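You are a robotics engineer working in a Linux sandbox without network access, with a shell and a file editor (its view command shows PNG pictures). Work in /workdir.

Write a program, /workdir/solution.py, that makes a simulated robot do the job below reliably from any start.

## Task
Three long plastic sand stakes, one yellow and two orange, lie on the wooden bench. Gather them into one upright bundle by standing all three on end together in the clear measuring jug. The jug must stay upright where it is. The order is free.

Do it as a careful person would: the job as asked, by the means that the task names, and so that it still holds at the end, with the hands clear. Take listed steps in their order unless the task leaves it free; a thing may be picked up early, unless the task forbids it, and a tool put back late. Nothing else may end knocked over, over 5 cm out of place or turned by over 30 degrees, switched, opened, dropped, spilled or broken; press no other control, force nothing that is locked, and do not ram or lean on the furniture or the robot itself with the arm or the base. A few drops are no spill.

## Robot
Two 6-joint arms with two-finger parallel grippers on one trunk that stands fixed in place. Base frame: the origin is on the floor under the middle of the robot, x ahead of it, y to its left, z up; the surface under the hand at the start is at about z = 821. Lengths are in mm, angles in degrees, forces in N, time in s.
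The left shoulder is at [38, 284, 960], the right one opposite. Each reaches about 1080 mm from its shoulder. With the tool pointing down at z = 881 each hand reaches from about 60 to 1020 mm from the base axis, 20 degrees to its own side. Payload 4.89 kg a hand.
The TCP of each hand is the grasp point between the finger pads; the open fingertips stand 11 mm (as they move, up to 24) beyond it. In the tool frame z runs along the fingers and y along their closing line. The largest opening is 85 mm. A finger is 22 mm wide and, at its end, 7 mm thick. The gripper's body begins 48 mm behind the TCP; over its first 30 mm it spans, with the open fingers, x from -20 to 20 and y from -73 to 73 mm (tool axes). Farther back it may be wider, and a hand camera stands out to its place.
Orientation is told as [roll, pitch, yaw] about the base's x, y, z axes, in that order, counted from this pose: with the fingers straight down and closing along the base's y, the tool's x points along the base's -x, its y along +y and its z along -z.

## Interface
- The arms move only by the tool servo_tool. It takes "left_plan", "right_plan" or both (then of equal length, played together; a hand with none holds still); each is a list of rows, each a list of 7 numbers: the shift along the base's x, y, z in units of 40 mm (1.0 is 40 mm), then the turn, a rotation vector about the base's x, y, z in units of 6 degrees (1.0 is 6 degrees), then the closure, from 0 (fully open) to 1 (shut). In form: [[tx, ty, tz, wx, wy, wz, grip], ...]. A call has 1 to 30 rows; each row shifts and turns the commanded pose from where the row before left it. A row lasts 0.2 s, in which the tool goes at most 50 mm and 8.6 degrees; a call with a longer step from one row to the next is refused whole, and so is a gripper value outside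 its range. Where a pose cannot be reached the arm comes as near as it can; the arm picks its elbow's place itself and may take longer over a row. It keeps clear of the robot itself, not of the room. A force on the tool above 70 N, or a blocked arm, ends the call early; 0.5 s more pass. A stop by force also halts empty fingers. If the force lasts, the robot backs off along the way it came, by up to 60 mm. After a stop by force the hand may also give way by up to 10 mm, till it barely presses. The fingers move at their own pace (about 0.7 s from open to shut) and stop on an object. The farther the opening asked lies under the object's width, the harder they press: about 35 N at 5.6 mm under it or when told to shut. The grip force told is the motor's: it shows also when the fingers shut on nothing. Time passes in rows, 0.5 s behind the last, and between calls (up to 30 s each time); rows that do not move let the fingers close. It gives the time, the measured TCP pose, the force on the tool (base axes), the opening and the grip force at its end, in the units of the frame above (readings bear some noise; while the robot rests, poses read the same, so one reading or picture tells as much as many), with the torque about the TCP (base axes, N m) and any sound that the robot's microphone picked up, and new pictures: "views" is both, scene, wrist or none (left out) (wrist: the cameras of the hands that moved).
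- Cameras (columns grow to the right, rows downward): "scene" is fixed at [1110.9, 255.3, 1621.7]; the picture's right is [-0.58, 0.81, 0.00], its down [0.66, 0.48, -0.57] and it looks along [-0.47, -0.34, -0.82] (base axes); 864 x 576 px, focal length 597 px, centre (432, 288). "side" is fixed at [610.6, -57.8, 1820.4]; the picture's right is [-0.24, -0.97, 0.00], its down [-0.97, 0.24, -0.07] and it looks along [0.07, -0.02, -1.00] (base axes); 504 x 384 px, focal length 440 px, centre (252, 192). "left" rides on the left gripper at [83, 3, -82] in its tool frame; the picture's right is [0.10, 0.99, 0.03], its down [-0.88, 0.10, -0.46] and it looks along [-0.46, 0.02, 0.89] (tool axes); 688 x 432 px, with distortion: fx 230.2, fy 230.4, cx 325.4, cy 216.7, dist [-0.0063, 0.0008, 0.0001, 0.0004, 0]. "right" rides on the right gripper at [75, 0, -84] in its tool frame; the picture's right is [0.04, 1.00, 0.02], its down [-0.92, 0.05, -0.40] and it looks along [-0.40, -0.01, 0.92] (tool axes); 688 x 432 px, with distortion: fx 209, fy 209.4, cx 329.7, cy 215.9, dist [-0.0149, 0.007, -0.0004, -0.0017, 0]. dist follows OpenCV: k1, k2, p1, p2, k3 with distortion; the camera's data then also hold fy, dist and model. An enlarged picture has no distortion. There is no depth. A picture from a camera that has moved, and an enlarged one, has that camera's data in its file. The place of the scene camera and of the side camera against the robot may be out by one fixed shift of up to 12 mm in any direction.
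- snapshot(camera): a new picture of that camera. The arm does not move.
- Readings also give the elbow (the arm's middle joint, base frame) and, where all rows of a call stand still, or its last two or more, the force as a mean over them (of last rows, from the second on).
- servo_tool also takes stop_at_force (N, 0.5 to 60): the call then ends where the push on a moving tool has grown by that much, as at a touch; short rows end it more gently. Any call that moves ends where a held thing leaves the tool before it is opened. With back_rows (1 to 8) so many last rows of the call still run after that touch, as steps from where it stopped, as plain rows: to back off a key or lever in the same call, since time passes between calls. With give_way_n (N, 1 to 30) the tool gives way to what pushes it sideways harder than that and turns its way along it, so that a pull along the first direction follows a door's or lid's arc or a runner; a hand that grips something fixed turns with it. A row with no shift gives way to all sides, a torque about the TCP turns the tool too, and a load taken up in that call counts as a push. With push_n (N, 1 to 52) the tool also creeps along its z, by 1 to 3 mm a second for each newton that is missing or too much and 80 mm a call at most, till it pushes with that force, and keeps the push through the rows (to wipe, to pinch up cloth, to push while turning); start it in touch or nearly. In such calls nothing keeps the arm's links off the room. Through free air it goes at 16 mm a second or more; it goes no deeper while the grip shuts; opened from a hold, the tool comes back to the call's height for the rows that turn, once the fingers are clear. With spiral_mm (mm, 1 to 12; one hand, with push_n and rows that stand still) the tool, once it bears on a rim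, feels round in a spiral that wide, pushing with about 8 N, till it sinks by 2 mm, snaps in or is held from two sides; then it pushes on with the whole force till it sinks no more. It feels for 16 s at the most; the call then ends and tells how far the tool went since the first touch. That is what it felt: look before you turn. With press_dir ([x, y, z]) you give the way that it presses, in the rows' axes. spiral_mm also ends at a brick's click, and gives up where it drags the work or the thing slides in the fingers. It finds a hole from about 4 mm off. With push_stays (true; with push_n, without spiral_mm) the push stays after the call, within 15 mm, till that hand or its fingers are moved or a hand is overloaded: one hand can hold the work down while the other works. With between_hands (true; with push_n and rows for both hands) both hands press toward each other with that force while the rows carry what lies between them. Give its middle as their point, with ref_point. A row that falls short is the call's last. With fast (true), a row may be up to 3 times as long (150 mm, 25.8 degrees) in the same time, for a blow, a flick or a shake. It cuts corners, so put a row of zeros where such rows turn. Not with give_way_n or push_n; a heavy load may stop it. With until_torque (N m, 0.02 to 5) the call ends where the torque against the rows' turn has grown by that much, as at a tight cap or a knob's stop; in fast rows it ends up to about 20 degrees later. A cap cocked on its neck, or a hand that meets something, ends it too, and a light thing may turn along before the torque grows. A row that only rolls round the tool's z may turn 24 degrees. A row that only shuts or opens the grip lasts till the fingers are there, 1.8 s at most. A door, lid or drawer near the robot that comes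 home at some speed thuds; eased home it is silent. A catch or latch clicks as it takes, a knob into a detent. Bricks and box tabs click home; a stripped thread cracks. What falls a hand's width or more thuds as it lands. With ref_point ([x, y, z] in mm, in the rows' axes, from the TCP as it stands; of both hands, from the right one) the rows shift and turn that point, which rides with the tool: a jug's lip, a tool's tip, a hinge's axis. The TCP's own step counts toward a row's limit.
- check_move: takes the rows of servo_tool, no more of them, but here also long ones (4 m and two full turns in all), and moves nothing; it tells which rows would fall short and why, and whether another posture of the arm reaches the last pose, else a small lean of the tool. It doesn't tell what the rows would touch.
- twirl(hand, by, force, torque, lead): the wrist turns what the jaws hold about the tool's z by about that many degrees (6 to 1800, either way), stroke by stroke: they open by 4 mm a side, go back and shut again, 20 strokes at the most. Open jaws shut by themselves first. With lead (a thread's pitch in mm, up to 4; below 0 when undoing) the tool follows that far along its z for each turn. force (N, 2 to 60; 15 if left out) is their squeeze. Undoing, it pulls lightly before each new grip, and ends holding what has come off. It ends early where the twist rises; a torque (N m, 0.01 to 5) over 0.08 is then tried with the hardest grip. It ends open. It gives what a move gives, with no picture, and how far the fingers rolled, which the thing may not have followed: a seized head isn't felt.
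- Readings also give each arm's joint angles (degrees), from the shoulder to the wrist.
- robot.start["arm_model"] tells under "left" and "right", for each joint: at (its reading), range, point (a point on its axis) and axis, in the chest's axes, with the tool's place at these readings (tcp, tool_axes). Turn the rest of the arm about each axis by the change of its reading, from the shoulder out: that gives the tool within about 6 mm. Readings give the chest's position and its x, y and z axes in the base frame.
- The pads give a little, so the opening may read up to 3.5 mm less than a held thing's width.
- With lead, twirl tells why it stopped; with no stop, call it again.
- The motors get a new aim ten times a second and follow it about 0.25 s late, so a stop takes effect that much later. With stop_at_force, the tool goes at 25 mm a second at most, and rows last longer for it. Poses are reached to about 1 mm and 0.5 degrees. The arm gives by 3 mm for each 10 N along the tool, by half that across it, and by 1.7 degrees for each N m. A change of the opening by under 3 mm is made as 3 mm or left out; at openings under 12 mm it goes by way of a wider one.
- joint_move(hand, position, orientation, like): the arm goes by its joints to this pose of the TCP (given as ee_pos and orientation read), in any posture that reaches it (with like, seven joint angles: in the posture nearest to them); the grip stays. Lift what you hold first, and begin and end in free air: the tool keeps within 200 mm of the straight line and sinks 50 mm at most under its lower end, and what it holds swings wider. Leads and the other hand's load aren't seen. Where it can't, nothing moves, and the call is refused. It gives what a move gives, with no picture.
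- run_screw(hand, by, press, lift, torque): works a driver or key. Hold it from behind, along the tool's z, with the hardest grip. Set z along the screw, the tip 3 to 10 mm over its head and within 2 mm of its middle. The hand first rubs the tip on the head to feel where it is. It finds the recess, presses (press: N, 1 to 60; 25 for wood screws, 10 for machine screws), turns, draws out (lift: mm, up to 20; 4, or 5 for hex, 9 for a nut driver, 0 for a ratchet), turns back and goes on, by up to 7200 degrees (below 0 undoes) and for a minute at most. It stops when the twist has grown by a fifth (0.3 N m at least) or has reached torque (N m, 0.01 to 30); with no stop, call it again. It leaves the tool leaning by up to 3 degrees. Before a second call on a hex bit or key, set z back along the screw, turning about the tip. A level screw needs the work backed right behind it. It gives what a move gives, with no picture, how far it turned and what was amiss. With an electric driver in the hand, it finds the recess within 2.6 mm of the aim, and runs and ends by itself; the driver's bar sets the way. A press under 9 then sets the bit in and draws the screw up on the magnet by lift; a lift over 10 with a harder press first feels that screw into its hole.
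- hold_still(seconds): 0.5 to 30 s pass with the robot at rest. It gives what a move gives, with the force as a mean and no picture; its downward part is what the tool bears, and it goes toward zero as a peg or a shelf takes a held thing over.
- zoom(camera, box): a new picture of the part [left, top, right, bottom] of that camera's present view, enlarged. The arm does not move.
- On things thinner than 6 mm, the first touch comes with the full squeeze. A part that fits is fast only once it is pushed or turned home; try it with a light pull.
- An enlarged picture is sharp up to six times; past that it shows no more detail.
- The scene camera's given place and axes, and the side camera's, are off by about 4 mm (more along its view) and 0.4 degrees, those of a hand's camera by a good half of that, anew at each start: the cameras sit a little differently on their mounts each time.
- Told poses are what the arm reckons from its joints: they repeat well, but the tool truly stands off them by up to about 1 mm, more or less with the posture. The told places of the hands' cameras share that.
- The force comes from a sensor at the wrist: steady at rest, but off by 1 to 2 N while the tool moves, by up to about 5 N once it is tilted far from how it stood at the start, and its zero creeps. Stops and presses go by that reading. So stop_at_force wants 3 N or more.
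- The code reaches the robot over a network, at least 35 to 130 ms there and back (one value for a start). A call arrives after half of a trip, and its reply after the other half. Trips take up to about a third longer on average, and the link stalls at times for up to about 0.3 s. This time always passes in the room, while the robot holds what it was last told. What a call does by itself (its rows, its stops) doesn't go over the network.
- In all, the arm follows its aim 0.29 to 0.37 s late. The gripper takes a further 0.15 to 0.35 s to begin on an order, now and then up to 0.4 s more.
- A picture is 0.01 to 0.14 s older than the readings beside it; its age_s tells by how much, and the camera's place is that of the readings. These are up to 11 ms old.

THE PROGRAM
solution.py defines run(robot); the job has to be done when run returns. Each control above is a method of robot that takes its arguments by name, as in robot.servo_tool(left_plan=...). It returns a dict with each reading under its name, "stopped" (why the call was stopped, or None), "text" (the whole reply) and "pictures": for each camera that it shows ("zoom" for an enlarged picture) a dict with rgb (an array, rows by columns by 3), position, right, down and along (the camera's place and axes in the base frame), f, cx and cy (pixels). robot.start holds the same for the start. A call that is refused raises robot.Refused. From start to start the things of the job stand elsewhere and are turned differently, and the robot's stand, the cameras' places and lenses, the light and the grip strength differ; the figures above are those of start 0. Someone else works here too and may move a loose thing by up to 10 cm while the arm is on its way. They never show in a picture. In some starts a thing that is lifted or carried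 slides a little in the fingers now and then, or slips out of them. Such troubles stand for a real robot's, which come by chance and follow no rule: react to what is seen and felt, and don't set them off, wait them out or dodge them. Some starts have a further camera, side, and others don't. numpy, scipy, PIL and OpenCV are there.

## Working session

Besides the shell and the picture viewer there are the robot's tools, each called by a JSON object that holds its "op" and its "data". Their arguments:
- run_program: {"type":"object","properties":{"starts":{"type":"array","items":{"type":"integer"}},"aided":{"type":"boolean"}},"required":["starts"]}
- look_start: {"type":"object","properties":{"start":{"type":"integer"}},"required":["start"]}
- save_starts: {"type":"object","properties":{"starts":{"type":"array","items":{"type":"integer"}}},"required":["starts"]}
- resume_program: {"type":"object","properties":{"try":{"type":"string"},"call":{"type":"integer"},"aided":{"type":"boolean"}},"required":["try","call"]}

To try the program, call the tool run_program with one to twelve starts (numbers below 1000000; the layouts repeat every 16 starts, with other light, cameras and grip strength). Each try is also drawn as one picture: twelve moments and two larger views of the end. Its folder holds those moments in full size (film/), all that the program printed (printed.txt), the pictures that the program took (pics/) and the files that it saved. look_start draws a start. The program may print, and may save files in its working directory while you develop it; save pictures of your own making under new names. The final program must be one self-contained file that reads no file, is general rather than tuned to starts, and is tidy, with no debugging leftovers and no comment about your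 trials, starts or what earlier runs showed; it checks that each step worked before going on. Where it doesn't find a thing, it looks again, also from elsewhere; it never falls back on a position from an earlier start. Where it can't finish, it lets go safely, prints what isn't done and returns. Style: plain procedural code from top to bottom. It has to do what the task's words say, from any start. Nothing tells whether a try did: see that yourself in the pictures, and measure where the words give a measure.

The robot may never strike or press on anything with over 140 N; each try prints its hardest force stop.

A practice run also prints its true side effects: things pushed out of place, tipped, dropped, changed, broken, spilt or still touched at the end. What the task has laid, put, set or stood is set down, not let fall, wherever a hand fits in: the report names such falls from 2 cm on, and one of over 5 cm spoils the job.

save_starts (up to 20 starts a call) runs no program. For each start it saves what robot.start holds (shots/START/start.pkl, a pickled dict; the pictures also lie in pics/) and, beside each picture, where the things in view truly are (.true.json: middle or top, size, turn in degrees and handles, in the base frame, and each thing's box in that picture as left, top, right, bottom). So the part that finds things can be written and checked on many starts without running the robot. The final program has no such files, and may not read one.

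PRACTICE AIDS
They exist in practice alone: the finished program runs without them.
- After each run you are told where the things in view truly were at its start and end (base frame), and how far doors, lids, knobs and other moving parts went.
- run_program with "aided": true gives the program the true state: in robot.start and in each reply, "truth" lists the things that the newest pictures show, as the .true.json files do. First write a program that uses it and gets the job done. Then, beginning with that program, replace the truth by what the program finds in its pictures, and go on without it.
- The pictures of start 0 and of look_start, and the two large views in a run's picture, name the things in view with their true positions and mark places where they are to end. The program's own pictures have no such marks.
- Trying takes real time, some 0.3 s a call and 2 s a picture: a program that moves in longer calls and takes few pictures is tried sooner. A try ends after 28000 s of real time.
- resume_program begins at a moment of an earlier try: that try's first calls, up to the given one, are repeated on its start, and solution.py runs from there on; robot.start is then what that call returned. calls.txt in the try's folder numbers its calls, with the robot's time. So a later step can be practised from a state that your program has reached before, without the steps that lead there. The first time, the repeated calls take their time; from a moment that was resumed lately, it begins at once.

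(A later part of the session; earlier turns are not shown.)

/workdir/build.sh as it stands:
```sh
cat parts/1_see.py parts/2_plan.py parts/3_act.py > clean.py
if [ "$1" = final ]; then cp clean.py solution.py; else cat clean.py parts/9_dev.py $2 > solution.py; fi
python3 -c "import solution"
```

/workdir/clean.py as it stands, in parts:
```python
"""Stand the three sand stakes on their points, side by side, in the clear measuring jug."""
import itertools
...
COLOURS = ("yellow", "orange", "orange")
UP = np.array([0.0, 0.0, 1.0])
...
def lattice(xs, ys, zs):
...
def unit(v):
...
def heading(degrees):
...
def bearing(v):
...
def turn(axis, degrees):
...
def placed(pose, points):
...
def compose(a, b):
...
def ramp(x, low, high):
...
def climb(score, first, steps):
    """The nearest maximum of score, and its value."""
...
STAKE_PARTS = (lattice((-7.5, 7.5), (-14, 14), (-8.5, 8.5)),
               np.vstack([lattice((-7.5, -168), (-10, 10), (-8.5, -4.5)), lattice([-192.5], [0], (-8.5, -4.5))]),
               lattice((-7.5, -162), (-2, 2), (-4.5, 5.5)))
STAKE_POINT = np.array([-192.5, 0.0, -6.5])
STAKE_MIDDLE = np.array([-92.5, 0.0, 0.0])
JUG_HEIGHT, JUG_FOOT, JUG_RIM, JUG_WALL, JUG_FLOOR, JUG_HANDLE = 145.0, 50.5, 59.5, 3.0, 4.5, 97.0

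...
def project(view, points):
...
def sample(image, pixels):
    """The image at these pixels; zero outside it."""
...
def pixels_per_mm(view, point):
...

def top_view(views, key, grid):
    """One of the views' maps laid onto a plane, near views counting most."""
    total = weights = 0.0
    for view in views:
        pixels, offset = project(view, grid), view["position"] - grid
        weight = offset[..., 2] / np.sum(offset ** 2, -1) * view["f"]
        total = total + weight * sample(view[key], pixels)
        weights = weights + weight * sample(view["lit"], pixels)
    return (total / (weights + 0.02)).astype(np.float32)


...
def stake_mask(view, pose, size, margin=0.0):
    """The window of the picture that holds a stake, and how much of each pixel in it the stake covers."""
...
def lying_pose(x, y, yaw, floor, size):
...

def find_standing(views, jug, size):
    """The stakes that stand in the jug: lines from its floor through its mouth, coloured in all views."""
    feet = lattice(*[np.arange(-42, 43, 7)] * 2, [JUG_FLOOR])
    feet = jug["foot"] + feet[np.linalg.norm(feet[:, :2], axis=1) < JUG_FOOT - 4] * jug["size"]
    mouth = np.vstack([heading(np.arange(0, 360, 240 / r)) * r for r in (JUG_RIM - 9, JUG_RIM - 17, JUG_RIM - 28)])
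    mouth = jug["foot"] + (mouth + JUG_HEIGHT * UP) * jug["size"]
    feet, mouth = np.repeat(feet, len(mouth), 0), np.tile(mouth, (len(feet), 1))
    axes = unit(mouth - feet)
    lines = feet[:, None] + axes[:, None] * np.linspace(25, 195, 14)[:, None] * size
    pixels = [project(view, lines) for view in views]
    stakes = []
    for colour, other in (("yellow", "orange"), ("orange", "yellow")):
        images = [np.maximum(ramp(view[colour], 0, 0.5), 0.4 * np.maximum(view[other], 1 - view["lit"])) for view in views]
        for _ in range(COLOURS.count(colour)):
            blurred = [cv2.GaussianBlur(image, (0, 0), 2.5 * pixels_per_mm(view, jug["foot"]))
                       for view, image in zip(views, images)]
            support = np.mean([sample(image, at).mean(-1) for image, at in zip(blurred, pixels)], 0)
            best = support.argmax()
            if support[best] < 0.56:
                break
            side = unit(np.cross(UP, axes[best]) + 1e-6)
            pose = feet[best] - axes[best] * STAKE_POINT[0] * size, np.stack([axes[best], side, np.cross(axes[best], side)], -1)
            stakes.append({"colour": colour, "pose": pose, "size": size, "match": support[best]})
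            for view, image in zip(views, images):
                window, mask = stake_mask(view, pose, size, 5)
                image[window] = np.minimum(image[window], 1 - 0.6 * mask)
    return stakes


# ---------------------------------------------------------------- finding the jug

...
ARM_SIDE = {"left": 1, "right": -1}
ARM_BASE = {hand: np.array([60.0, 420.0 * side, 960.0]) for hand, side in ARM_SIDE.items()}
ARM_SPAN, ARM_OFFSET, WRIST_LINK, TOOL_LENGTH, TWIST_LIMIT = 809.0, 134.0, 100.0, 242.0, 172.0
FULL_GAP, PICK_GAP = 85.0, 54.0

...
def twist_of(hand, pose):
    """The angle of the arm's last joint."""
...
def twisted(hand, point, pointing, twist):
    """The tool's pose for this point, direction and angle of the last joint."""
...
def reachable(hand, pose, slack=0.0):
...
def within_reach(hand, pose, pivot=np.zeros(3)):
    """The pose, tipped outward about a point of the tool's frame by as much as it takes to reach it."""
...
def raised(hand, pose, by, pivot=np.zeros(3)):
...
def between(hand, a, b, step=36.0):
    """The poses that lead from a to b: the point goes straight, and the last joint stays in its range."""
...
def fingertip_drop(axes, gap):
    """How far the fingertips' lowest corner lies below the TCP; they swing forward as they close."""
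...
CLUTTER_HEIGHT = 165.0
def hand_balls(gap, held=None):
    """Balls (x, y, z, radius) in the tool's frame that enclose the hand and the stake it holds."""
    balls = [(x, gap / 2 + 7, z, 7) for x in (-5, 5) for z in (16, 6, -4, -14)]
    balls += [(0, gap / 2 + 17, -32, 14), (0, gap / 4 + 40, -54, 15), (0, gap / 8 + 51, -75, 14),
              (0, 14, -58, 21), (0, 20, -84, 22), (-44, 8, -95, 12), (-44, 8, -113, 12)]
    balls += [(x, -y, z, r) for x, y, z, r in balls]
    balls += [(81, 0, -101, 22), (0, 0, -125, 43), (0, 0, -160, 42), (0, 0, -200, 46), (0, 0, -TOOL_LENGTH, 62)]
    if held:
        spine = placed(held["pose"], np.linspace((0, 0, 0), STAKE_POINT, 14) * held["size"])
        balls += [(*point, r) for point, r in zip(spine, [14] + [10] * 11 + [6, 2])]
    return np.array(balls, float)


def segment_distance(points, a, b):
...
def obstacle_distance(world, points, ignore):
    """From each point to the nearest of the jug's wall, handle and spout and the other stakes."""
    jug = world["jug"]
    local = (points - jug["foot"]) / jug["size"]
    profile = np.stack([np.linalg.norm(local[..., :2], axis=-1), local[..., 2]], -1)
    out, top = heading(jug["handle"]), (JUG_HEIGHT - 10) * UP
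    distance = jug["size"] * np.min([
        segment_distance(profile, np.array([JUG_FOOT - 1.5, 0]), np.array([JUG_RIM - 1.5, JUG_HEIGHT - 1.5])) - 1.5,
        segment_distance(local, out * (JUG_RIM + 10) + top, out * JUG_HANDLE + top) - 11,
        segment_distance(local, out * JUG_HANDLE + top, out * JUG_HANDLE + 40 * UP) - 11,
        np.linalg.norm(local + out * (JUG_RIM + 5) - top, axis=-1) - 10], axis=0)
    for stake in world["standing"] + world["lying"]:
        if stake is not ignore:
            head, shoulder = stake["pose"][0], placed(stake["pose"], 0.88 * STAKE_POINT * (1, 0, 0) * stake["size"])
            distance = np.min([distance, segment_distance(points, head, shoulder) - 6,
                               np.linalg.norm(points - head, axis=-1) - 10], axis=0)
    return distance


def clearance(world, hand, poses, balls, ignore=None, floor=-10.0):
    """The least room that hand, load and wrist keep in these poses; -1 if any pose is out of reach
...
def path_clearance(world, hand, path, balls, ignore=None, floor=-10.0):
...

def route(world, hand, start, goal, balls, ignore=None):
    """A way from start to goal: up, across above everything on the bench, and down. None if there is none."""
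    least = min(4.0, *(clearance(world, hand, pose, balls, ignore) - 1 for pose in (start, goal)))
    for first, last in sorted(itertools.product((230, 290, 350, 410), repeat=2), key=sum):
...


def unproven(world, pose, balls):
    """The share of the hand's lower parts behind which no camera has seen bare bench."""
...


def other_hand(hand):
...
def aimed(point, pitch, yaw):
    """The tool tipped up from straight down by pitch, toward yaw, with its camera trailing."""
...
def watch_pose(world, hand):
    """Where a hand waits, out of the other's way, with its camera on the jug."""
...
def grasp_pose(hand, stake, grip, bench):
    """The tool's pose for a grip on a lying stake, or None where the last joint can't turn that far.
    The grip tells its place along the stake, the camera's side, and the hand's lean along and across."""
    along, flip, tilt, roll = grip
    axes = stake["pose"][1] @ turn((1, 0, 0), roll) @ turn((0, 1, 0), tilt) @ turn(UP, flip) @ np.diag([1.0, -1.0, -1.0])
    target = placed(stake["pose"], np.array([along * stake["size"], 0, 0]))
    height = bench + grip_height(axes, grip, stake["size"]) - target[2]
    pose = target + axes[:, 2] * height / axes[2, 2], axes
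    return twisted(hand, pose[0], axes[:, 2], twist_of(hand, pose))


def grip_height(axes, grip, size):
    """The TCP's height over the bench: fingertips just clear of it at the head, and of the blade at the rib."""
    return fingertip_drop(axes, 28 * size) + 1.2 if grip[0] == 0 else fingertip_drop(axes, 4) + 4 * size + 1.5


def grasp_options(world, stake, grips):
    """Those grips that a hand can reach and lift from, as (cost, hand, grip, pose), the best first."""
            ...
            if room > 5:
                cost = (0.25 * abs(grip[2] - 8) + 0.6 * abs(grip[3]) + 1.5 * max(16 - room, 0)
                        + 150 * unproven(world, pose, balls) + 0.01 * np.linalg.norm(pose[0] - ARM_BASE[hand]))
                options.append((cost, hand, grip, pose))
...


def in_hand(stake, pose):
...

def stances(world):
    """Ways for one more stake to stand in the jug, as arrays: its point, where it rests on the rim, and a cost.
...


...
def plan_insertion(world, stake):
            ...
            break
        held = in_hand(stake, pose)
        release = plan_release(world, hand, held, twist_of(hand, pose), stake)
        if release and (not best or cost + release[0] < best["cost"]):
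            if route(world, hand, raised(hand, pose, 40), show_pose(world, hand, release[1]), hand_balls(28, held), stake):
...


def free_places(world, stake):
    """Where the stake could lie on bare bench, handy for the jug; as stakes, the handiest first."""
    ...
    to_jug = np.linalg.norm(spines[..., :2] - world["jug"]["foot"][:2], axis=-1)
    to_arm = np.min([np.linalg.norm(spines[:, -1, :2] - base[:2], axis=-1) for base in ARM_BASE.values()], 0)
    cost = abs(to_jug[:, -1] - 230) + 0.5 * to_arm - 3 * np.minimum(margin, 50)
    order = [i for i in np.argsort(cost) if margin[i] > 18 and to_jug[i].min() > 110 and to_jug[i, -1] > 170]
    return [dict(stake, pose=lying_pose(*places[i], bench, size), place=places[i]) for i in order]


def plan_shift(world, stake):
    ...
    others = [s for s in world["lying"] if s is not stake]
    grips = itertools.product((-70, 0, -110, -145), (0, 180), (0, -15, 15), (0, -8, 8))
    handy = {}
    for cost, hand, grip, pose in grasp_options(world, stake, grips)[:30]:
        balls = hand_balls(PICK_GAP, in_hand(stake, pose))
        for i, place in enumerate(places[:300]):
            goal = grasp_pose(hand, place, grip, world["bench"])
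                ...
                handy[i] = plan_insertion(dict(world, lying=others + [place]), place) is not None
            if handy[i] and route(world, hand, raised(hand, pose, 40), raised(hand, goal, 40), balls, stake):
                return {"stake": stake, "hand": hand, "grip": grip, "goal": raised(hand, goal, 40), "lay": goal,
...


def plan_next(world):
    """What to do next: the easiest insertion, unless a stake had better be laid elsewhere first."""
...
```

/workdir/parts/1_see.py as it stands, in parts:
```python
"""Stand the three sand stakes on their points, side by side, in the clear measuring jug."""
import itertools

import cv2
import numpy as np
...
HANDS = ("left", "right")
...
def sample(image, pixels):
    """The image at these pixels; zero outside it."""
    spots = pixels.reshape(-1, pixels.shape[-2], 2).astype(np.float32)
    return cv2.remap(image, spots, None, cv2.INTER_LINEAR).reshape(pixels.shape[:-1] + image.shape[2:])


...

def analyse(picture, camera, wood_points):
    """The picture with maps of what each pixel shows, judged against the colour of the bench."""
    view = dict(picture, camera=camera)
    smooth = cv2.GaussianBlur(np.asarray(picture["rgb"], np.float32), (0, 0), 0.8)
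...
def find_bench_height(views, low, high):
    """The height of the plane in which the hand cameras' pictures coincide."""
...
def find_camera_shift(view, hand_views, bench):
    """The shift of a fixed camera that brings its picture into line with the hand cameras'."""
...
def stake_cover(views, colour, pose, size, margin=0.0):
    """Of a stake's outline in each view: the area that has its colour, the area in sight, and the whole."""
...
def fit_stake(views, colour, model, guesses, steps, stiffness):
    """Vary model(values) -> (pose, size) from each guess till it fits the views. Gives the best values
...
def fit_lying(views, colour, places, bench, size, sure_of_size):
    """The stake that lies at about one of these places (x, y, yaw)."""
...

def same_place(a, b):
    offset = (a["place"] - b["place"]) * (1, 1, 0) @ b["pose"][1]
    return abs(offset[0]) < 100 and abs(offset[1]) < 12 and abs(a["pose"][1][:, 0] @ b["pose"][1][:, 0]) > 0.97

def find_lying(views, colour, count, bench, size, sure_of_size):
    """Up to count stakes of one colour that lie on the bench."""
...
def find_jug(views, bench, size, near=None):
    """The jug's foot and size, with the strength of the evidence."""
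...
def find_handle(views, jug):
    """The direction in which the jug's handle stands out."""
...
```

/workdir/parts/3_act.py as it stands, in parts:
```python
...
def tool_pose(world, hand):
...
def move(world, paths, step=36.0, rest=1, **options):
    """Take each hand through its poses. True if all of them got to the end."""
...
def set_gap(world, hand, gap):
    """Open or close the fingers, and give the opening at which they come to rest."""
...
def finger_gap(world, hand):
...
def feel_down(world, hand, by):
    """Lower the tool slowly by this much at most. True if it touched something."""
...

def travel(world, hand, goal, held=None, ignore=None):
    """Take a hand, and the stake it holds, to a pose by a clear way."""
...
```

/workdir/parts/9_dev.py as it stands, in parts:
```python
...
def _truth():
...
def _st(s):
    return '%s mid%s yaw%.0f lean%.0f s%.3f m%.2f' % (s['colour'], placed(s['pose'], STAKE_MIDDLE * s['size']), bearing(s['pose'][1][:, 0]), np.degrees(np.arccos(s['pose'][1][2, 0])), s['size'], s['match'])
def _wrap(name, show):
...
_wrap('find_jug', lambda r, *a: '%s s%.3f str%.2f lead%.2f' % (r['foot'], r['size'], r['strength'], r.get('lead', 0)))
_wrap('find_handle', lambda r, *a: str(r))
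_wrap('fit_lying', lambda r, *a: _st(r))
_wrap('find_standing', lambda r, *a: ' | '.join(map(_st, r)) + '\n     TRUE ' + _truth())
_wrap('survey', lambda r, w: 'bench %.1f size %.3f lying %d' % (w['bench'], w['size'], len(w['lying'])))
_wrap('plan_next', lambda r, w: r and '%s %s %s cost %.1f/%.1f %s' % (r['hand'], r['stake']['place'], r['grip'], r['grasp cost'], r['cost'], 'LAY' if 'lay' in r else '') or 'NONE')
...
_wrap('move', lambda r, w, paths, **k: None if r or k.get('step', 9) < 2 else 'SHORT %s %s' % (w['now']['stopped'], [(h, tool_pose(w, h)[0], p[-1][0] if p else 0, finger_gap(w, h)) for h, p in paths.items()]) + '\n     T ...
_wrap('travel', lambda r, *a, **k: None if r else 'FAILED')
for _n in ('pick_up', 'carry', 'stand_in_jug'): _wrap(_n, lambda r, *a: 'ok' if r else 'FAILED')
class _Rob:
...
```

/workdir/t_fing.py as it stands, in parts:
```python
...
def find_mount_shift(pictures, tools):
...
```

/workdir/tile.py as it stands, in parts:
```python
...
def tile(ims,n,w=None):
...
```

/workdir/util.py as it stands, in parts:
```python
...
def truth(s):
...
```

```bash
cd /workdir && python3 - <<'E'
p='parts/1_see.py'; s=open(p).read()
s=s.replace('''"""Stand the three sand stakes on their points, side by side, in the clear measuring jug."""''',
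'''"""Stand the three sand stakes on end, as one upright bundle, in the clear measuring jug.

Each stake is pinched by its rib near the point, turned upright, and set down on its flat head,
right in front of those that already stand in the jug.
"""''')
s=s.replace('''STAKE_POINT = np.array([-192.5, 0.0, -6.5])
STAKE_MIDDLE = np.array([-92.5, 0.0, 0.0])
''','''STAKE_SOLE, STAKE_MIDDLE, STAKE_POINT = lattice((7.5, -92.5, -192.5), [0], [0])
''')
s=s.replace('''def top_view(views, key, grid):''','''def find_mount_shift(picture, tool):
    """How far a hand's camera sits off its told place, in the tool's frame, by the outline of the open fingers."""
    corners = np.array([(-10.3, 43.2, -18), (-10.3, 43.2, 9.7), (10.3, 43.2, 9.7), (10.3, 49.5, 9.7), (10.3, 49.5, 2)])
    edges = np.linspace(corners[:-1], corners[1:], 12)[1:-1]
    edges = np.hstack([edges, edges[::-1] * (1, -1, 1)])
    image = cv2.GaussianBlur(np.sqrt(np.asarray(picture["rgb"], np.float32)[..., 0]), (0, 0), 0.8)

    def contrast(shift):
        pixels = project(picture, placed(tool, edges - shift))
        outward = 1.5 * unit(pixels[-1] - pixels[0])[:, ::-1] * (1, -1)
        return np.mean(sample(image, pixels + outward) - sample(image, pixels - outward))
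    shift, strength = climb(contrast, max(lattice(*[np.arange(-6, 7, 2)] * 3), key=contrast), (1, 1, 1))
    return shift if strength > 1.6 else np.zeros(3)


def top_view(views, key, grid):''')
a=s.index('def find_standing('); b=s.index('# ---------------------------------------------------------------- finding the jug')
s=s[:a]+'''def colour_along(views, colour, lines, hiding=()):
    """For each view, how much of each line shows a colour. What other stakes hide counts for a little."""
    shares = []
    for view in views:
        unseen = np.max([view[other] for other in COLOURS] + [1 - view["lit"]], 0)
        image = np.maximum(ramp(view[colour], 0, 0.5), 0.4 * unseen)
        for stake in hiding:
            window, mask = stake_mask(view, stake["pose"], stake["size"], 3)
            image[window] = np.minimum(image[window], 1 - 0.6 * mask)
        image = cv2.GaussianBlur(image, (0, 0), 2.5 * pixels_per_mm(view, lines[0, 0]))
        shares.append(sample(image, project(view, lines)).mean(-1))
    return np.array(shares)


def still_there(views, stake):
    """True if no view shows a gap where this stake's upper half should be."""
    line = placed(stake["pose"], np.linspace((-80, 0, -3), (-160, 0, -3), 12) * stake["size"])
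    filled = [sample(np.max([view[colour] for colour in COLOURS] + [1 - view["lit"]], 0), project(view, line)) > 0.25
              for view in views]
    return np.mean(filled) > 0.8


def find_standing(views, jug, colour, size, others):
    """The likeliest place of one more stake in the jug: a line from its floor through its mouth."""
    disc = lattice(*[np.arange(-60, 61, 6)] * 2, [0])
    feet, mouth = (jug["foot"] + (disc[np.linalg.norm(disc, axis=1) < radius] + height * UP) * jug["size"]
                   for radius, height in ((JUG_FOOT - 8, JUG_FLOOR), (JUG_RIM, JUG_HEIGHT)))
    feet, mouth = np.repeat(feet, len(mouth), 0), np.tile(mouth, (len(feet), 1))
    axes = unit(feet - mouth)
    lines = feet[:, None] - axes[:, None] * np.linspace(8, 180, 14)[:, None] * size
    support = np.concatenate([colour_along(views, colour, part, others).mean(0) for part in np.array_split(lines, 2)])
    best = support.argmax()
    side = unit(np.cross(UP, axes[best]) + (0, 1e-6, 0))
    pose = feet[best] - axes[best] * STAKE_SOLE[0] * size, np.stack([axes[best], side, np.cross(axes[best], side)], -1)
    return {"colour": colour, "pose": pose, "size": size, "match": support[best], "doubt": 5.0}


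'''+s[b:]
open(p,'w').write(s)

p='parts/2_plan.py'; s=open(p).read()
s=s.replace("FULL_GAP, PICK_GAP = 85.0, 54.0","FULL_GAP, PICK_GAP = 85.0, 42.0")
s=s.replace('''        balls += [(*point, r) for point, r in zip(spine, [14] + [10] * 11 + [6, 2])]''','''        balls += [(*point, r) for point, r in zip(spine, [14] + [10] * 13)]''')
s=s.replace('''            head, shoulder = stake["pose"][0], placed(stake["pose"], 0.88 * STAKE_POINT * (1, 0, 0) * stake["size"])
            distance = np.min([distance, segment_distance(points, head, shoulder) - 6,
                               np.linalg.norm(points - head, axis=-1) - 10], axis=0)''','''            head, point = stake["pose"][0], placed(stake["pose"], 0.96 * STAKE_POINT * stake["size"])
            distance = np.min([distance, segment_distance(points, head, point) - 8,
                               np.linalg.norm(points - head, axis=-1) - 12], axis=0)''')
a=s.index('def route('); b=s.index('def unproven(')
s=s[:a]+'''def route(world, hand, start, goal, balls, ignore=None, load=None):
    """A way from start to goal: up, across above everything on the bench, and down. None if there is none.
    A load (a point in the tool's frame) is kept over the bench if that can be done."""
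    least = min(4.0, *(clearance(world, hand, pose, balls, ignore) - 1 for pose in (start, goal)))
    ways = []
    for first, last, inward in lattice(*[(230, 290, 350, 410)] * 2, [0] if load is None else (0, 60, 120)):
        up, over = (raised(hand, pose, max(world["bench"] + height * world["size"] - pose[0][2], 0))
                    for pose, height in ((start, first), (goal, last)))
        turning = within_reach(hand, (up[0] + (inward, 0, 0), up[1]))
        cost = first + last + inward
        if load is not None:
            points, axes = between(hand, turning, over)
            edge = min(placed(start, load)[0], world["jug"]["foot"][0] - 20)
            cost += 4 * max(edge - np.min(points[:, 0] + axes[:, 0] @ load), 0)
        ways.append((cost, up, turning, over))
    for _, up, turning, over in sorted(ways, key=lambda way: way[0]):
        if (path_clearance(world, hand, [up, turning, over], balls, ignore, CLUTTER_HEIGHT * world["size"]) > 22
                and min(path_clearance(world, hand, leg, balls, ignore) for leg in ([start, up], [over, goal])) > least):
            return [up, turning, over, goal]
    return None


'''+s[b:]
s=s.replace('''def grip_height(axes, grip, size):
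    """The TCP's height over the bench: fingertips just clear of it at the head, and of the blade at the rib."""
    return fingertip_drop(axes, 28 * size) + 1.2 if grip[0] == 0 else fingertip_drop(axes, 4) + 4 * size + 1.5
''','''def grip_height(axes, size):
    """The TCP's height over the bench at which the fingertips close on the rib, just clear of the blade."""
    return fingertip_drop(axes, 4) + 4 * size + 1.2
''')
s=s.replace('grip_height(axes, grip, stake["size"])','grip_height(axes, stake["size"])')
s=s.replace('''    """The tool's pose for a grip on a lying stake, or None where the last joint can't turn that far.
    The grip tells its place along the stake, the camera's side, and the hand's lean along and across."""
    along, flip, tilt, roll = grip
    axes = stake["pose"][1] @ turn((1, 0, 0), roll) @ turn((0, 1, 0), tilt) @ turn(UP, flip) @ np.diag([1.0, -1.0, -1.0])''',
'''    """The tool's pose for a grip on a lying stake. The grip tells its place along the stake,
    the camera's side (0 is the head's), and the hand's lean toward the point."""
    along, flip, tilt = grip
    axes = stake["pose"][1] @ turn((0, 1, 0), -tilt) @ turn(UP, flip) @ np.diag([1.0, -1.0, -1.0])''')
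s=s.replace('''    pose = target + axes[:, 2] * height / axes[2, 2], axes
    return twisted(hand, pose[0], axes[:, 2], twist_of(hand, pose))''','''    return target + axes[:, 2] * height / axes[2, 2], axes''')
s=s.replace('''                cost = (0.25 * abs(grip[2] - 8) + 0.6 * abs(grip[3]) + 1.5 * max(16 - room, 0)
                        + 150 * unproven(world, pose, balls) + 0.01 * np.linalg.norm(pose[0] - ARM_BASE[hand]))''',
'''                misses = sum(side == hand and np.linalg.norm(pose[0] - spot) < 15 for side, spot in world["misses"])
                cost = (0.25 * abs(grip[2] - 17) + 1.5 * max(16 - room, 0) + 150 * unproven(world, pose, balls)
                        + 0.01 * np.linalg.norm(pose[0] - ARM_BASE[hand]) + 15 * misses)''')
a=s.index('def stances('); b=s.index('def free_places(')
s=s[:a]+'''def footing_costs(world, feet, stake_axes, size, forward):
    """How badly each of these places suits one more upright stake. The first goes beyond the jug's middle;
    the others go close to those in it, with a little room all the way down."""
    jug, across = world["jug"], stake_axes[:2, 1:]
    offsets, half = (feet - jug["foot"])[:, :2], STAKE_PARTS[0][-1, 1:] * size
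    to_wall = (JUG_FOOT - JUG_WALL) * jug["size"] - np.linalg.norm(abs(offsets @ across) + half, axis=1)
    costs = 3 * np.maximum(7 - to_wall, 0)
    if not world["standing"]:
        return costs + np.linalg.norm(offsets - 21 * size * forward[:2], axis=1)
    outline = np.vstack([lattice((-7.5, 7.5), (-14, -7, 0, 7, 14), (-8.5, 0, 8.5)),
                         lattice(np.arange(-180, 0, 15), (-10, 10), [-8.5]), lattice(np.arange(-160, 0, 15), [0], [5.5])])
    for stake in world["standing"]:
        points = placed(stake["pose"], outline * stake["size"])
        room = np.max(abs((points - feet[:, None])[..., :2] @ across) - half, -1).min(-1) - stake["doubt"]
        apart = np.linalg.norm((placed(stake["pose"], STAKE_MIDDLE * size) - feet)[:, :2], axis=1)
        costs = costs + 3 * np.maximum(4.5 - room, 0) + 0.3 * (apart - 20) / len(world["standing"])
    return costs + 0.1 * np.linalg.norm(offsets, axis=1)


def show_pose(hand, above):
    """Where the held stake is looked at: beside the jug, as it will enter."""
    return within_reach(hand, (above[0] + (0, 130 * ARM_SIDE[hand], 0), above[1]))


def plan_release(world, hand, held, start, ignore=None):
    """The cheapest way to stand the held stake in the jug: (cost, pose above it, pose in it), or None."""
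    jug, size = world["jug"], held["size"]
    feet = lattice(*[np.arange(-36, 37, 1.5)] * 2, [JUG_FLOOR])
    feet = jug["foot"] + feet[np.linalg.norm(feet, axis=1) < 36] * jug["size"]
    sole, upward = placed(held["pose"], STAKE_SOLE * size), -held["pose"][1][:, 0]
    side = unit(np.cross(upward, UP))
    level = np.stack([np.cross(side, upward), side, upward])
    options = []
    for yaw in range(-80, 81, 5):
        axes = turn(UP, yaw) @ level
        if reachable(hand, (jug["foot"] - axes @ sole, axes)):
            costs = footing_costs(world, feet, axes @ held["pose"][1], size, heading(yaw))
            for i in np.argsort(costs)[[0, 5, 20, 60]]:
                pose = feet[i] - axes @ sole, axes
                swing = abs(twist_of(hand, pose) - twist_of(hand, start))
                options.append((costs[i] + 0.08 * abs(yaw) + 0.015 * swing, feet[i], pose))
    bare, laden, best = hand_balls(24), hand_balls(24, held), None
    for cost, foot, pose in sorted(options, key=lambda option: option[0]):
        if best and cost > best[0]:
            break
        middles = [placed(stake["pose"], STAKE_MIDDLE * size) for stake in world["standing"]]
        aside = unit((foot - np.mean(middles or [foot], 0)) * (1, 1, 0))
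        above = within_reach(hand, (pose[0] + 7 * aside + (225 if middles else 180) * size * UP, pose[1]), sole)
        room = path_clearance(world, hand, [above, pose], bare, ignore)
        cost += 1.5 * max(12 - room, 0)
        if room > 4 and (not best or cost < best[0]):
            if path_clearance(world, hand, [show_pose(hand, above), above], laden, ignore) > 4:
                best = cost, above, pose
    return best


def carry_route(world, hand, start, goal, held, ignore=None):
    weight = placed(held["pose"], 0.75 * STAKE_MIDDLE * held["size"])
    return route(world, hand, start, goal, hand_balls(20, held), ignore, weight)


def plan_insertion(world, stake):
    """The cheapest way to take this stake near its point and stand it in the jug, or None."""
    best = None
    for cost, hand, grip, pose in grasp_options(world, stake, itertools.product([-152], (0, 180), (10, 17, 25, 33))):
        if best and cost > best["grasp cost"] + 2:
            break
        held = in_hand(stake, pose)
        release = plan_release(world, hand, held, pose, stake)
        if release and (not best or cost + release[0] < best["cost"]):
            goal = show_pose(hand, release[1])
            if carry_route(world, hand, raised(hand, pose, 40), goal, held, stake):
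                best = {"stake": stake, "hand": hand, "grip": grip, "goal": goal, "grasp cost": cost, "cost": cost + release[0]}
    return best


'''+s[b:]
s=s.replace("itertools.product((-70, 0, -110, -145), (0, 180), (0, -15, 15), (0, -8, 8))","itertools.product((-70, -30, -110, -145), (0, 180), (0, -17, 17))")
s=s.replace("if handy[i] and route(world, hand, raised(hand, pose, 40), raised(hand, goal, 40), balls, stake):","if handy[i] and carry_route(world, hand, raised(hand, pose, 40), raised(hand, goal, 40), held, stake):")
s=s.replace('''        balls = hand_balls(PICK_GAP, in_hand(stake, pose))
''','''        held = in_hand(stake, pose)
        balls = hand_balls(PICK_GAP, held)
''')
s=s.replace("spines[:, -1, :2] - base[:2]","spines[:, 0, :2] - base[:2]").replace("abs(to_jug[:, -1] - 230)","abs(to_jug[:, 0] - 250)").replace("to_jug[i, -1] > 170","to_jug[i, 0] > 190")
open(p,'w').write(s)
E
cat > t_plan.py <<'E'
import sys,time
from clean import *
import clean
from util import truth
np.set_printoptions(precision=0, suppress=True, linewidth=200)
clean.unproven=lambda *a:0
def sim(st,jug,verbose=True):
    z=st[0]['foot_top_z'][0]; S=st[0]['size'][0]/200
    w={'bench':z,'size':S,'jug':{'foot':np.array([*jug['top'][:2],z]),'size':S,'handle':jug['yaw']},'standing':[],'misses':[]}
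    w['watched']=w['jug']['foot']
    w['lying']=[{'colour':'o','size':S,'place':np.array([*t['centre'][:2],t['yaw']]),'pose':lying_pose(*t['centre'][:2],t['yaw'],z,S)} for t in st]
    o=''
    while w['lying']:
        t0=time.time()
        ps=[p for p in (plan_insertion(w,s) for s in w['lying']) if p]
        if not ps: o+=' STUCK %s'%[s['place'] for s in w['lying']]; break
        p=min(ps,key=lambda p:p['cost']); h=p['hand']; s=p['stake']
        g=grasp_pose(h,s,p['grip'],z); held=in_hand(s,g)
        if not route(w,h,watch_pose(w,h),raised(h,g,70),hand_balls(PICK_GAP),s): o+=' NOROUTE'
        w['lying']=[x for x in w['lying'] if x is not s]
        c,above,pose=plan_release(w,h,held,g)
        sp=compose(pose,held['pose']); room=clearance(w,h,pose,hand_balls(24))
        w['standing'].append({'size':S,'pose':sp,'doubt':0})
        o+='\n   %s %s cost %.0f/%.0f twist %.0f>%.0f foot %s heading %.0f room %.0f t%.1f'%(h,p['grip'][1:],p['grasp cost'],p['cost'],twist_of(h,g),twist_of(h,pose),(sp[0]-w['jug']['foot'])[:2],bearing(pose[1][:,2]),room,time.time()-t0)
    return o
if __name__=='__main__':
    for s in map(int,sys.argv[1:]): print(s,sim(*truth(s)))
E
sh build.sh; python3 t_plan.py $(seq 0 15)
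```

```text
0 
   left (0, 17) cost 7/10 twist -78>-21 foot [18.  7.] heading 20 room 16 t1.0
   right (0, 17) cost 8/10 twist 41>6 foot [-4. -1.] heading 0 room 15 t2.0
   left (0, 17) cost 8/16 twist 117>-10 foot [-25.   1.] heading 0 room 12 t2.5
1 
   left (0, 17) cost 6/7 twist -76>-14 foot [20.  0.] heading 0 room 21 t0.8
   right (0, 17) cost 8/9 twist 17>5 foot [-1.  0.] heading 0 room 18 t2.0
   left (0, 17) cost 7/14 twist -75>-16 foot [-23.   0.] heading 0 room 14 t2.0
2 
   left (0, 17) cost 7/8 twist -68>-11 foot [20.  0.] heading 0 room 21 t0.7
   right (0, 17) cost 7/9 twist -85>8 foot [-1.  0.] heading 0 room 18 t1.5
   left (0, 17) cost 8/15 twist 76>-12 foot [-23.   0.] heading 0 room 14 t1.6
3 
   left (0, 17) cost 8/8 twist -38>-7 foot [20.  0.] heading 0 room 15 t0.8
   right (0, 17) cost 8/9 twist 53>11 foot [-1.  0.] heading 0 room 18 t1.6
   left (0, 17) cost 8/15 twist 37>-7 foot [-23.   0.] heading 0 room 14 t1.5
4 
   right (0, 17) cost 6/9 twist -78>-2 foot [20.  3.] heading 10 room 18 t0.9
   left (0, 17) cost 7/10 twist -130>-21 foot [-1.  0.] heading 10 room 18 t1.8
   right (0, 17) cost 7/16 twist -139>-2 foot [-21.  -6.] heading 10 room 13 t1.9
5 
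   right (0, 17) cost 7/8 twist 120>10 foot [22.  0.] heading 0 room 22 t0.7
   left (0, 17) cost 6/10 twist 142>-9 foot [-2.  0.] heading 0 room 19 t2.3
   left (0, 17) cost 7/16 twist 166>-10 foot [-25.   0.] heading 0 room 16 t2.2
6 
   left (0, 17) cost 7/8 twist 96>-7 foot [20.  0.] heading 0 room 21 t0.8
   right (0, 17) cost 8/10 twist 119>8 foot [-1.  0.] heading 0 room 18 t2.5
   left (0, 17) cost 7/15 twist -164>-8 foot [-22.   0.] heading 0 room 13 t2.1
7 
   right (0, 17) cost 6/8 twist 95>10 foot [22.  0.] heading 0 room 23 t0.8
   left (0, 17) cost 7/10 twist -124>-9 foot [-2.  0.] heading 0 room 20 t2.2
   left (0, 17) cost 7/17 twist 168>-9 foot [-26.   0.] heading 0 room 17 t2.2
8 
   left (180, 25) cost 8/9 twist 82>169 foot [20.  0.] heading 0 room 19 t1.1
   left (0, 17) cost 7/10 twist 110>-8 foot [-1.  0.] heading 0 room 18 t2.3
   right (0, 17) cost 8/15 twist 85>12 foot [-23.   0.] heading 0 room 14 t2.2
9 
   right (0, 17) cost 7/8 twist 69>10 foot [20.  0.] heading 0 room 21 t0.7
   left (0, 17) cost 8/9 twist 75>-8 foot [-1.  0.] heading 0 room 18 t1.7
   left (180, 17) cost 7/16 twist 1>169 foot [-22.  -7.] heading 5 room 12 t1.6
10 
   right (0, 17) cost 6/7 twist 64>4 foot [23.  0.] heading 0 room 23 t0.7
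   left (0, 17) cost 7/10 twist -122>-14 foot [0. 0.] heading 0 room 19 t1.6
   left (0, 10) cost 10/17 twist -5>-9 foot [-23.   0.] heading 0 room 15 t0.9
11 
   left (0, 17) cost 6/8 twist -108>-12 foot [22.  0.] heading 0 room 23 t0.7
   left (0, 17) cost 6/9 twist 118>-13 foot [-2.  0.] heading 0 room 20 t1.8
   right (0, 17) cost 7/16 twist -77>7 foot [-25.   0.] heading 0 room 17 t1.5
12 
   left (0, 17) cost 6/10 twist -121>-29 foot [18.  7.] heading 20 room 14 t0.9
   left (0, 17) cost 8/10 twist -3>-14 foot [-4. -1.] heading 0 room 15 t1.3
   left (0, 10) cost 10/22 twist 36>-11 foot [-26.  -3.] heading 5 room 9 t1.2
13 
   left (0, 17) cost 7/8 twist -19>-13 foot [22.  2.] heading 5 room 15 t0.7
   right (0, 17) cost 8/9 twist -19>7 foot [-2.  0.] heading 0 room 19 t0.9 STUCK [array([741.,  62., 161.])]
14 
   left (0, 17) cost 6/8 twist -116>-8 foot [20.  0.] heading 0 room 21 t0.8
   left (0, 17) cost 6/9 twist -171>-8 foot [-1.  0.] heading 0 room 18 t2.5
   right (0, 17) cost 7/15 twist -96>12 foot [-23.   0.] heading 0 room 14 t1.9
15 
   right (0, 17) cost 7/9 twist 137>7 foot [20.  0.] heading 0 room 21 t0.8
   left (180, 17) cost 7/10 twist -9>169 foot [-1.  0.] heading 0 room 18 t1.7
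   left (0, 10) cost 10/19 twist 10>-7 foot [-22.   0.] heading 0 room 10 t1.0
```

```bash
cd /workdir && python3 - <<'E'
p='parts/3_act.py'; s=open(p).read()
a=s.index('def travel(')
s=s[:a]+'''def follow(world, hand, path):
    return bool(path) and move(world, {hand: path})


def rise(world, hand):
    """Take a hand straight up, till it is above everything on the bench."""
    pose = tool_pose(world, hand)
    missing = world["bench"] + 340 * world["size"] - pose[0][2]
    if missing > 30:
        move(world, {hand: [raised(hand, pose, min(missing, 70)), raised(hand, pose, missing)]})


def withdraw(world):
    """Both hands to where they wait, open."""
    for hand in HANDS:
        rise(world, hand)
        world["gap"][hand] = FULL_GAP
    world["watched"] = world["jug"]["foot"]
    move(world, {hand: [watch_pose(world, hand)] for hand in HANDS})


# ---------------------------------------------------------------- looking

def view_of(world, picture, camera):
    shift = world["shifts"].get(camera, np.zeros(3))
    if camera in HANDS:
        shift = tool_pose(world, camera)[1] @ shift
    bare_strip = lattice(np.arange(700, 880, 12), np.arange(-600, 600, 12), [world["bench"]])
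    return analyse(dict(picture, position=picture["position"] + shift), bare_strip)


def look(world, camera):
    return view_of(world, world["robot"].snapshot(camera=camera)["pictures"][camera], camera)


def look_closely(world, camera, point, radius):
    """An enlarged view of the space around a point; the plain view if the point is outside it."""
    wide = look(world, camera)
    pixels = project(wide, point + radius * np.array([wide["right"], -wide["right"], wide["down"], -wide["down"]]))
    low, high = (np.clip(corner, 0, wide["lit"].shape[::-1]).astype(int) for corner in (pixels.min(0), pixels.max(0)))
    if np.min(high - low) < 30:
        return wide
    reply = world["robot"].zoom(camera=camera, box=low.tolist() + high.tolist())
    return view_of(world, reply["pictures"]["zoom"], camera)


def look_at_jug(world, cameras):
    return [look_closely(world, camera, world["jug"]["foot"] + 90 * UP, 170) for camera in cameras]


def look_around(world):
    """Views of the whole bench, from other places each time: those of the hands, and those of the fixed camera."""
    forward, sideways, pitch = ((660, -60, 20), (700, 0, 8), (780, 60, 14))[world["surveys"] % 3]
    world["surveys"] += 1
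    for hand in HANDS:
        if world["jug"]:
            rise(world, hand)
        world["gap"][hand] = FULL_GAP
    views, fixed = [], []
    for places in ((440, -130), (130, -440)):
        move(world, {hand: [within_reach(hand, aimed((forward, y + sideways, world["bench"] + 320), pitch, 0))]
                     for hand, y in zip(HANDS, places)})
        views += [look(world, hand) for hand in HANDS]
        fixed.append(look(world, "scene"))
    return views, fixed


def calibrate(world):
    """Find how the cameras sit, and the height of the bench."""
    pictures = world["now"]["pictures"]
    for hand in HANDS:
        world["shifts"][hand] = find_mount_shift(pictures[hand], tool_pose(world, hand))
    views = look_around(world)[0]
    world["bench"] = find_bench_height(views, world["bench"] - 160, world["bench"] + 130)
    world["shifts"]["scene"] = find_camera_shift(view_of(world, pictures["scene"], "scene"), views, world["bench"])


def unaccounted(world):
    """The colours of the stakes that are known neither to stand in the jug nor to lie on the bench."""
    return list((Counter(COLOURS) - Counter(stake["colour"] for stake in world["standing"] + world["lying"])).elements())


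def survey(world):
    """Find the stakes that lie on the bench."""
    views, fixed = look_around(world)
    world["views"], world["lying"] = views + fixed, []
    for colour, count in Counter(unaccounted(world)).items():
        world["lying"] += find_lying(world["views"], colour, count, world["bench"], world["size"], world["sized"])
    if world["lying"] and not world["sized"]:
        world["size"], world["sized"] = float(np.mean([stake["size"] for stake in world["lying"]])), True


def check_jug(world, views):
    """See whether the jug and the stakes in it are where they were, and note where they are now.
    False if the jug doesn't show."""
    old = world["jug"]
    jug = find_jug(views, world["bench"], old["size"], old["foot"])
    if jug["strength"] < 0.2:
        return False
    moved = np.linalg.norm(jug["foot"] - old["foot"]) > 7
    if moved or len(views) > 2:
        world["jug"] = dict(jug, handle=find_handle(views, jug))
    stakes = [dict(stake, pose=(stake["pose"][0] + moved * (jug["foot"] - old["foot"]), stake["pose"][1]))
              for stake in world["standing"]]
    world["standing"] = [stake for stake in stakes if still_there(views, stake)]
    for stake in stakes:
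        if not still_there(views, stake):
            stake = find_standing(views, jug, stake["colour"], world["size"], world["standing"])
            world["standing"] += [stake] if stake["match"] > 0.42 else []
    return True


def inspect_jug(world):
    """Withdraw both hands and check the jug, also for stakes that have slipped into it. False if it doesn't show."""
    withdraw(world)
    views = look_at_jug(world, HANDS + ("scene",))
    if not check_jug(world, views):
        return False
    for colour in unaccounted(world):
        stake = find_standing(views, world["jug"], colour, world["size"], world["standing"])
        world["standing"] += [stake] if stake["match"] > 0.66 else []
    return True


def take_stock(world):
    """Find everything anew. False if the jug doesn't show from any of the places tried."""
    for _ in range(3):
        survey(world)
        if world["jug"] and inspect_jug(world):
            return True
        world["jug"] = find_jug(world["views"], world["bench"], world["size"])
        if inspect_jug(world):
            return True
    return False


def measure_hold(world, hand, held, views, rolls=(0,)):
    """How the stake sits in the fingers now, or None if the pictures don't show it there."""
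    tool, pinch = tool_pose(world, hand), np.array([0.0, 0.0, 20.0])

    def slid(v):
        swing = turn((0, 1, 0), v[3]) @ turn(UP, v[4])
        return pinch + v[:3] + swing @ (held["pose"][0] - pinch), swing @ held["pose"][1] @ turn((1, 0, 0), v[5])

    def model(v):
        return compose(tool, slid(v)), held["size"]

    def coloured(v):
        cover = stake_cover(views, held["colour"], *model(v))
        return np.mean(cover[0] / (cover[1] + 50)) - 0.001 * abs(v[3])
    sag = max(range(-90, 91, 3), key=lambda a: coloured(np.array([0, 0, 0, a, 0, 0]))) if len(views) > 1 else 0
    values, match = fit_stake(views, held["colour"], model, [np.array([0, 0, 0, sag, 0, roll]) for roll in rolls],
                              (3, 1, 2, 2, 1, 2), (0.001, 0.01, 0.004, 0.0005, 0.01, 0.02))
    return dict(held, pose=slid(values), match=match) if match > 0.5 else None


# ---------------------------------------------------------------- the steps of the job

def pick_up(world, plan):
    """Close the fingers on the stake. Gives it as it sits in the hand, or None with the fingers open."""
    hand, grip, stake = plan["hand"], plan["grip"], plan["stake"]
    planned = grasp_pose(hand, stake, grip, world["bench"])
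    world["gap"][hand] = PICK_GAP
    way = route(world, hand, tool_pose(world, hand), raised(hand, planned, 70), hand_balls(PICK_GAP), stake)
    if not follow(world, hand, way):
        return None
    view = look_closely(world, hand, placed(stake["pose"], STAKE_MIDDLE * stake["size"]), 130)
    seen = fit_lying([view], stake["colour"], [stake["place"]], world["bench"], world["size"], False)
    if seen["match"] < 0.55 or not same_place(seen, stake, 20) or abs(seen["size"] / world["size"] - 1) > 0.1:
        print("The", stake["colour"], "stake is not where it was.")
        return None
    point, axes = grasp_pose(hand, seen, grip, world["bench"])
    twist = twist_of(hand, planned)
    point, axes = twisted(hand, point, axes[:, 2], twist + (twist_of(hand, (point, axes)) - twist + 180) % 360 - 180)
    if not move(world, {hand: [(point + 30 * UP, axes), (point + 3 * UP, axes)]}, stop_at_force=5):
        return None
    floor = world["bench"]
    if feel_down(world, hand, 18):
        floor = tool_pose(world, hand)[0][2] - fingertip_drop(axes, finger_gap(world, hand)) - 0.5
    move(world, {hand: [(np.append(point[:2], floor + grip_height(axes, seen["size"])), axes)]})
    width = set_gap(world, hand, 0) / seen["size"]
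    expected = in_hand(dict(seen, pose=lying_pose(*seen["place"], floor, seen["size"])), tool_pose(world, hand))
    held = measure_hold(world, hand, expected, [look(world, hand)], (0,) if width < 9 else (90, -90) if width < 17 else (180,))
    if not held or not 2 < width < 25 or np.linalg.norm(held["pose"][0] - expected["pose"][0]) > 20:
        print("The fingers missed the", stake["colour"], "stake.")
        set_gap(world, hand, PICK_GAP)
        return None
    return held


def holding(world, hand):
    return finger_gap(world, hand) > 1.5


def carry(world, hand, held, goal):
    """Take the stake to a pose by a clear way. True if it is still in the fingers there."""
    return follow(world, hand, carry_route(world, hand, tool_pose(world, hand), goal, held)) and holding(world, hand)


def lay_down(world, hand, held, pose):
    """Take the held stake to the bench, set it down and let go."""
    if tool_pose(world, hand)[0][2] > pose[0][2] + 60:
        carry(world, hand, held, raised(hand, pose, 40))
    if holding(world, hand):
        point, axes = tool_pose(world, hand)
        if move(world, {hand: [(np.append(point[:2], pose[0][2] + 8), axes)]}, stop_at_force=5):
            feel_down(world, hand, 16)
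        set_gap(world, hand, PICK_GAP)


def lower_into_jug(world, hand, release):
    """Lower the stake till it meets something. True if that is the floor of the jug."""
    _, above, (point, axes) = release
    slope = (above[0] - point) / (above[0] - point)[2]
    if move(world, {hand: [(point + 18 * slope + 5 * slope * (1, 1, 0), axes), (point + 10 * UP, axes)]}, stop_at_force=4):
        feel_down(world, hand, 24)
    foot = world["jug"]["foot"]
    jug = find_jug(look_at_jug(world, (other_hand(hand), "scene")), world["bench"], world["jug"]["size"], foot)
    in_place = jug["strength"] < 0.2 or np.linalg.norm(jug["foot"] - foot) < 15
    return in_place and tool_pose(world, hand)[0][2] < point[2] + 9


def stand_in_jug(world, hand, held):
    """Check stake and jug, stand the stake on the jug's floor and let go. If that can't be done,
    gives the stake as it is still held; else None."""
    watchers = other_hand(hand), "scene"
    for tries_left in (2, 1, 0):
        start = tool_pose(world, hand)
        middle = placed(compose(start, held["pose"]), STAKE_MIDDLE * held["size"])
        seen = measure_hold(world, hand, held, [look(world, hand)] + [look_closely(world, camera, middle, 170) for camera in watchers])
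        release = seen and check_jug(world, look_at_jug(world, watchers)) and plan_release(world, hand, seen, start)
        held = seen or held
        if not release:
            break
        above = release[1]
        direct = path_clearance(world, hand, [start, above], hand_balls(24, held)) > 4
        if not (move(world, {hand: [above]}, step=20.0) if direct else carry(world, hand, held, above)):
            break
        arrived = lower_into_jug(world, hand, release)
        point, axes = tool_pose(world, hand)
        if not holding(world, hand) or arrived or (not tries_left and 9 < point[2] - release[2][0][2] < 40):
            if holding(world, hand):
                world["standing"].append(dict(held, pose=compose((point, axes), held["pose"]), doubt=0.0))
            set_gap(world, hand, finger_gap(world, hand) + 13)
            move(world, {hand: [(point - 45 * axes[:, 2] + 15 * UP, axes)]}, step=8.0)
            return None
        print("The", held["colour"], "stake didn't reach the floor of the jug.")
        move(world, {hand: [above, show_pose(hand, above)]}, step=14.0)
    return held if holding(world, hand) else None


def carry_out(world, plan):
    """Do what the plan says, and end with an empty hand."""
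    hand, held = plan["hand"], pick_up(world, plan)
    if not held:
        return
    world["lying"] = [stake for stake in world["lying"] if stake is not plan["stake"]]
    source = tool_pose(world, hand)
    if move(world, {hand: [raised(hand, source, 40)]}, step=14.0) and carry(world, hand, held, plan["goal"]):
        if "lay" in plan:
            source = plan["lay"]
        else:
            held = stand_in_jug(world, hand, held)
    if held and holding(world, hand):
        lay_down(world, hand, held, source)
    elif held:
        print("The", held["colour"], "stake slipped out of the fingers.")


def gather(world):
    """Work till all stakes stand in the jug, or nothing more can be done."""
    calibrate(world)
    jug_found, idle_rounds = take_stock(world), 0
    for _ in range(18):
        count = len(world["standing"])
        if not jug_found or count == len(COLOURS) or idle_rounds == 3:
            break
        plan = plan_next(world)
        idle_rounds = 0 if plan else idle_rounds + 1
        if plan:
            carry_out(world, plan)
            if len(world["standing"]) > count and inspect_jug(world):
                continue
            world["misses"].append((plan["hand"], grasp_pose(plan["hand"], plan["stake"], plan["grip"], world["bench"])[0]))
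        jug_found = take_stock(world)
    return jug_found


def run(robot):
    start = robot.start
    world = {"robot": robot, "now": start, "gap": dict.fromkeys(HANDS, FULL_GAP), "shifts": {}, "surveys": 0,
             "bench": np.mean([start[hand + "_ee_pos"][2] for hand in HANDS]) - 270, "size": 1.0, "sized": False,
             "jug": None, "lying": [], "standing": [], "misses": []}
    try:
        if not gather(world):
            print("Not done: the jug was not found.")
    except robot.Refused as refusal:
        print("The robot refused a call:", refusal)
    left = len(COLOURS) - len(world["standing"])
    print(f"Not done: {left} of the stakes are not in the jug." if left else "All three stakes stand in the jug.")
'''
open(p,'w').write(s)
p='parts/1_see.py'; s=open(p).read()
s=s.replace("import itertools\n","import itertools\nfrom collections import Counter\n")
s=s.replace("def analyse(picture, camera, wood_points):","def analyse(picture, wood_points):").replace("view = dict(picture, camera=camera)","view = dict(picture)")
s=s.replace("def same_place(a, b):","def same_place(a, b, lengthwise=100):").replace("abs(offset[0]) < 100 and","abs(offset[0]) < lengthwise and")
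s=s.replace("support = np.concatenate([colour_along(views, colour, part, others).mean(0) for part in np.array_split(lines, 2)])","support = colour_along(views, colour, lines, others).mean(0)")
s=s.replace('''    spots = pixels.reshape(-1, pixels.shape[-2], 2).astype(np.float32)
    return cv2.remap(image, spots, None, cv2.INTER_LINEAR).reshape(pixels.shape[:-1] + image.shape[2:])''','''    spots = pixels.reshape(-1, pixels.shape[-2], 2).astype(np.float32)
    parts = [cv2.remap(image, spots[i:i + 30000], None, cv2.INTER_LINEAR) for i in range(0, len(spots), 30000)]
    return np.concatenate(parts).reshape(pixels.shape[:-1] + image.shape[2:])''')
open(p,'w').write(s)
p='parts/9_dev.py'; s=open(p).read()
s=s.replace("""_wrap('find_standing', lambda r, *a: ' | '.join(map(_st, r)) + '\\n     TRUE ' + _truth())""","""_wrap('find_standing', lambda r, *a: _st(r))
_wrap('check_jug', lambda r, w, *a: '%s %s' % (r, ' | '.join(map(_st, w['standing']))) + '\\n     TRUE ' + _truth())
_wrap('calibrate', lambda r, w: '%s bench %.1f' % (w['shifts'], w['bench']))
_wrap('lower_into_jug', lambda r, w, h, rel: '%s cost %.1f dz %.1f' % (r, rel[0], tool_pose(w, h)[0][2] - rel[2][0][2]) + '\\n     TRUE ' + _truth())""")
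s=s.replace("_wrap('fit_lying', lambda r, *a: _st(r))","_wrap('fit_lying', lambda r, *a: r['match'] > 0.5 and _st(r))")
s=s.replace("for _n in ('pick_up', 'carry', 'stand_in_jug'): _wrap(_n, lambda r, *a: 'ok' if r else 'FAILED')","for _n in ('pick_up', 'carry'): _wrap(_n, lambda r, *a: None if r else 'FAILED')\n_wrap('lay_down', lambda r, *a: 'done')")
s=s.replace("_wrap('travel', lambda r, *a, **k: None if r else 'FAILED')\n","_wrap('follow', lambda r, w, h, p: None if p else 'NO PATH')\n")
s=s.replace("_wrap('find_handle', lambda r, *a: str(r))\n","")
s=s.replace("np.degrees(np.arccos(s['pose'][1][2, 0]))","np.degrees(np.arccos(-s['pose'][1][2, 0]))").replace("lean%.0f","lean%.1f")
open(p,'w').write(s)
E
sh build.sh
```

```text
(no output)
```

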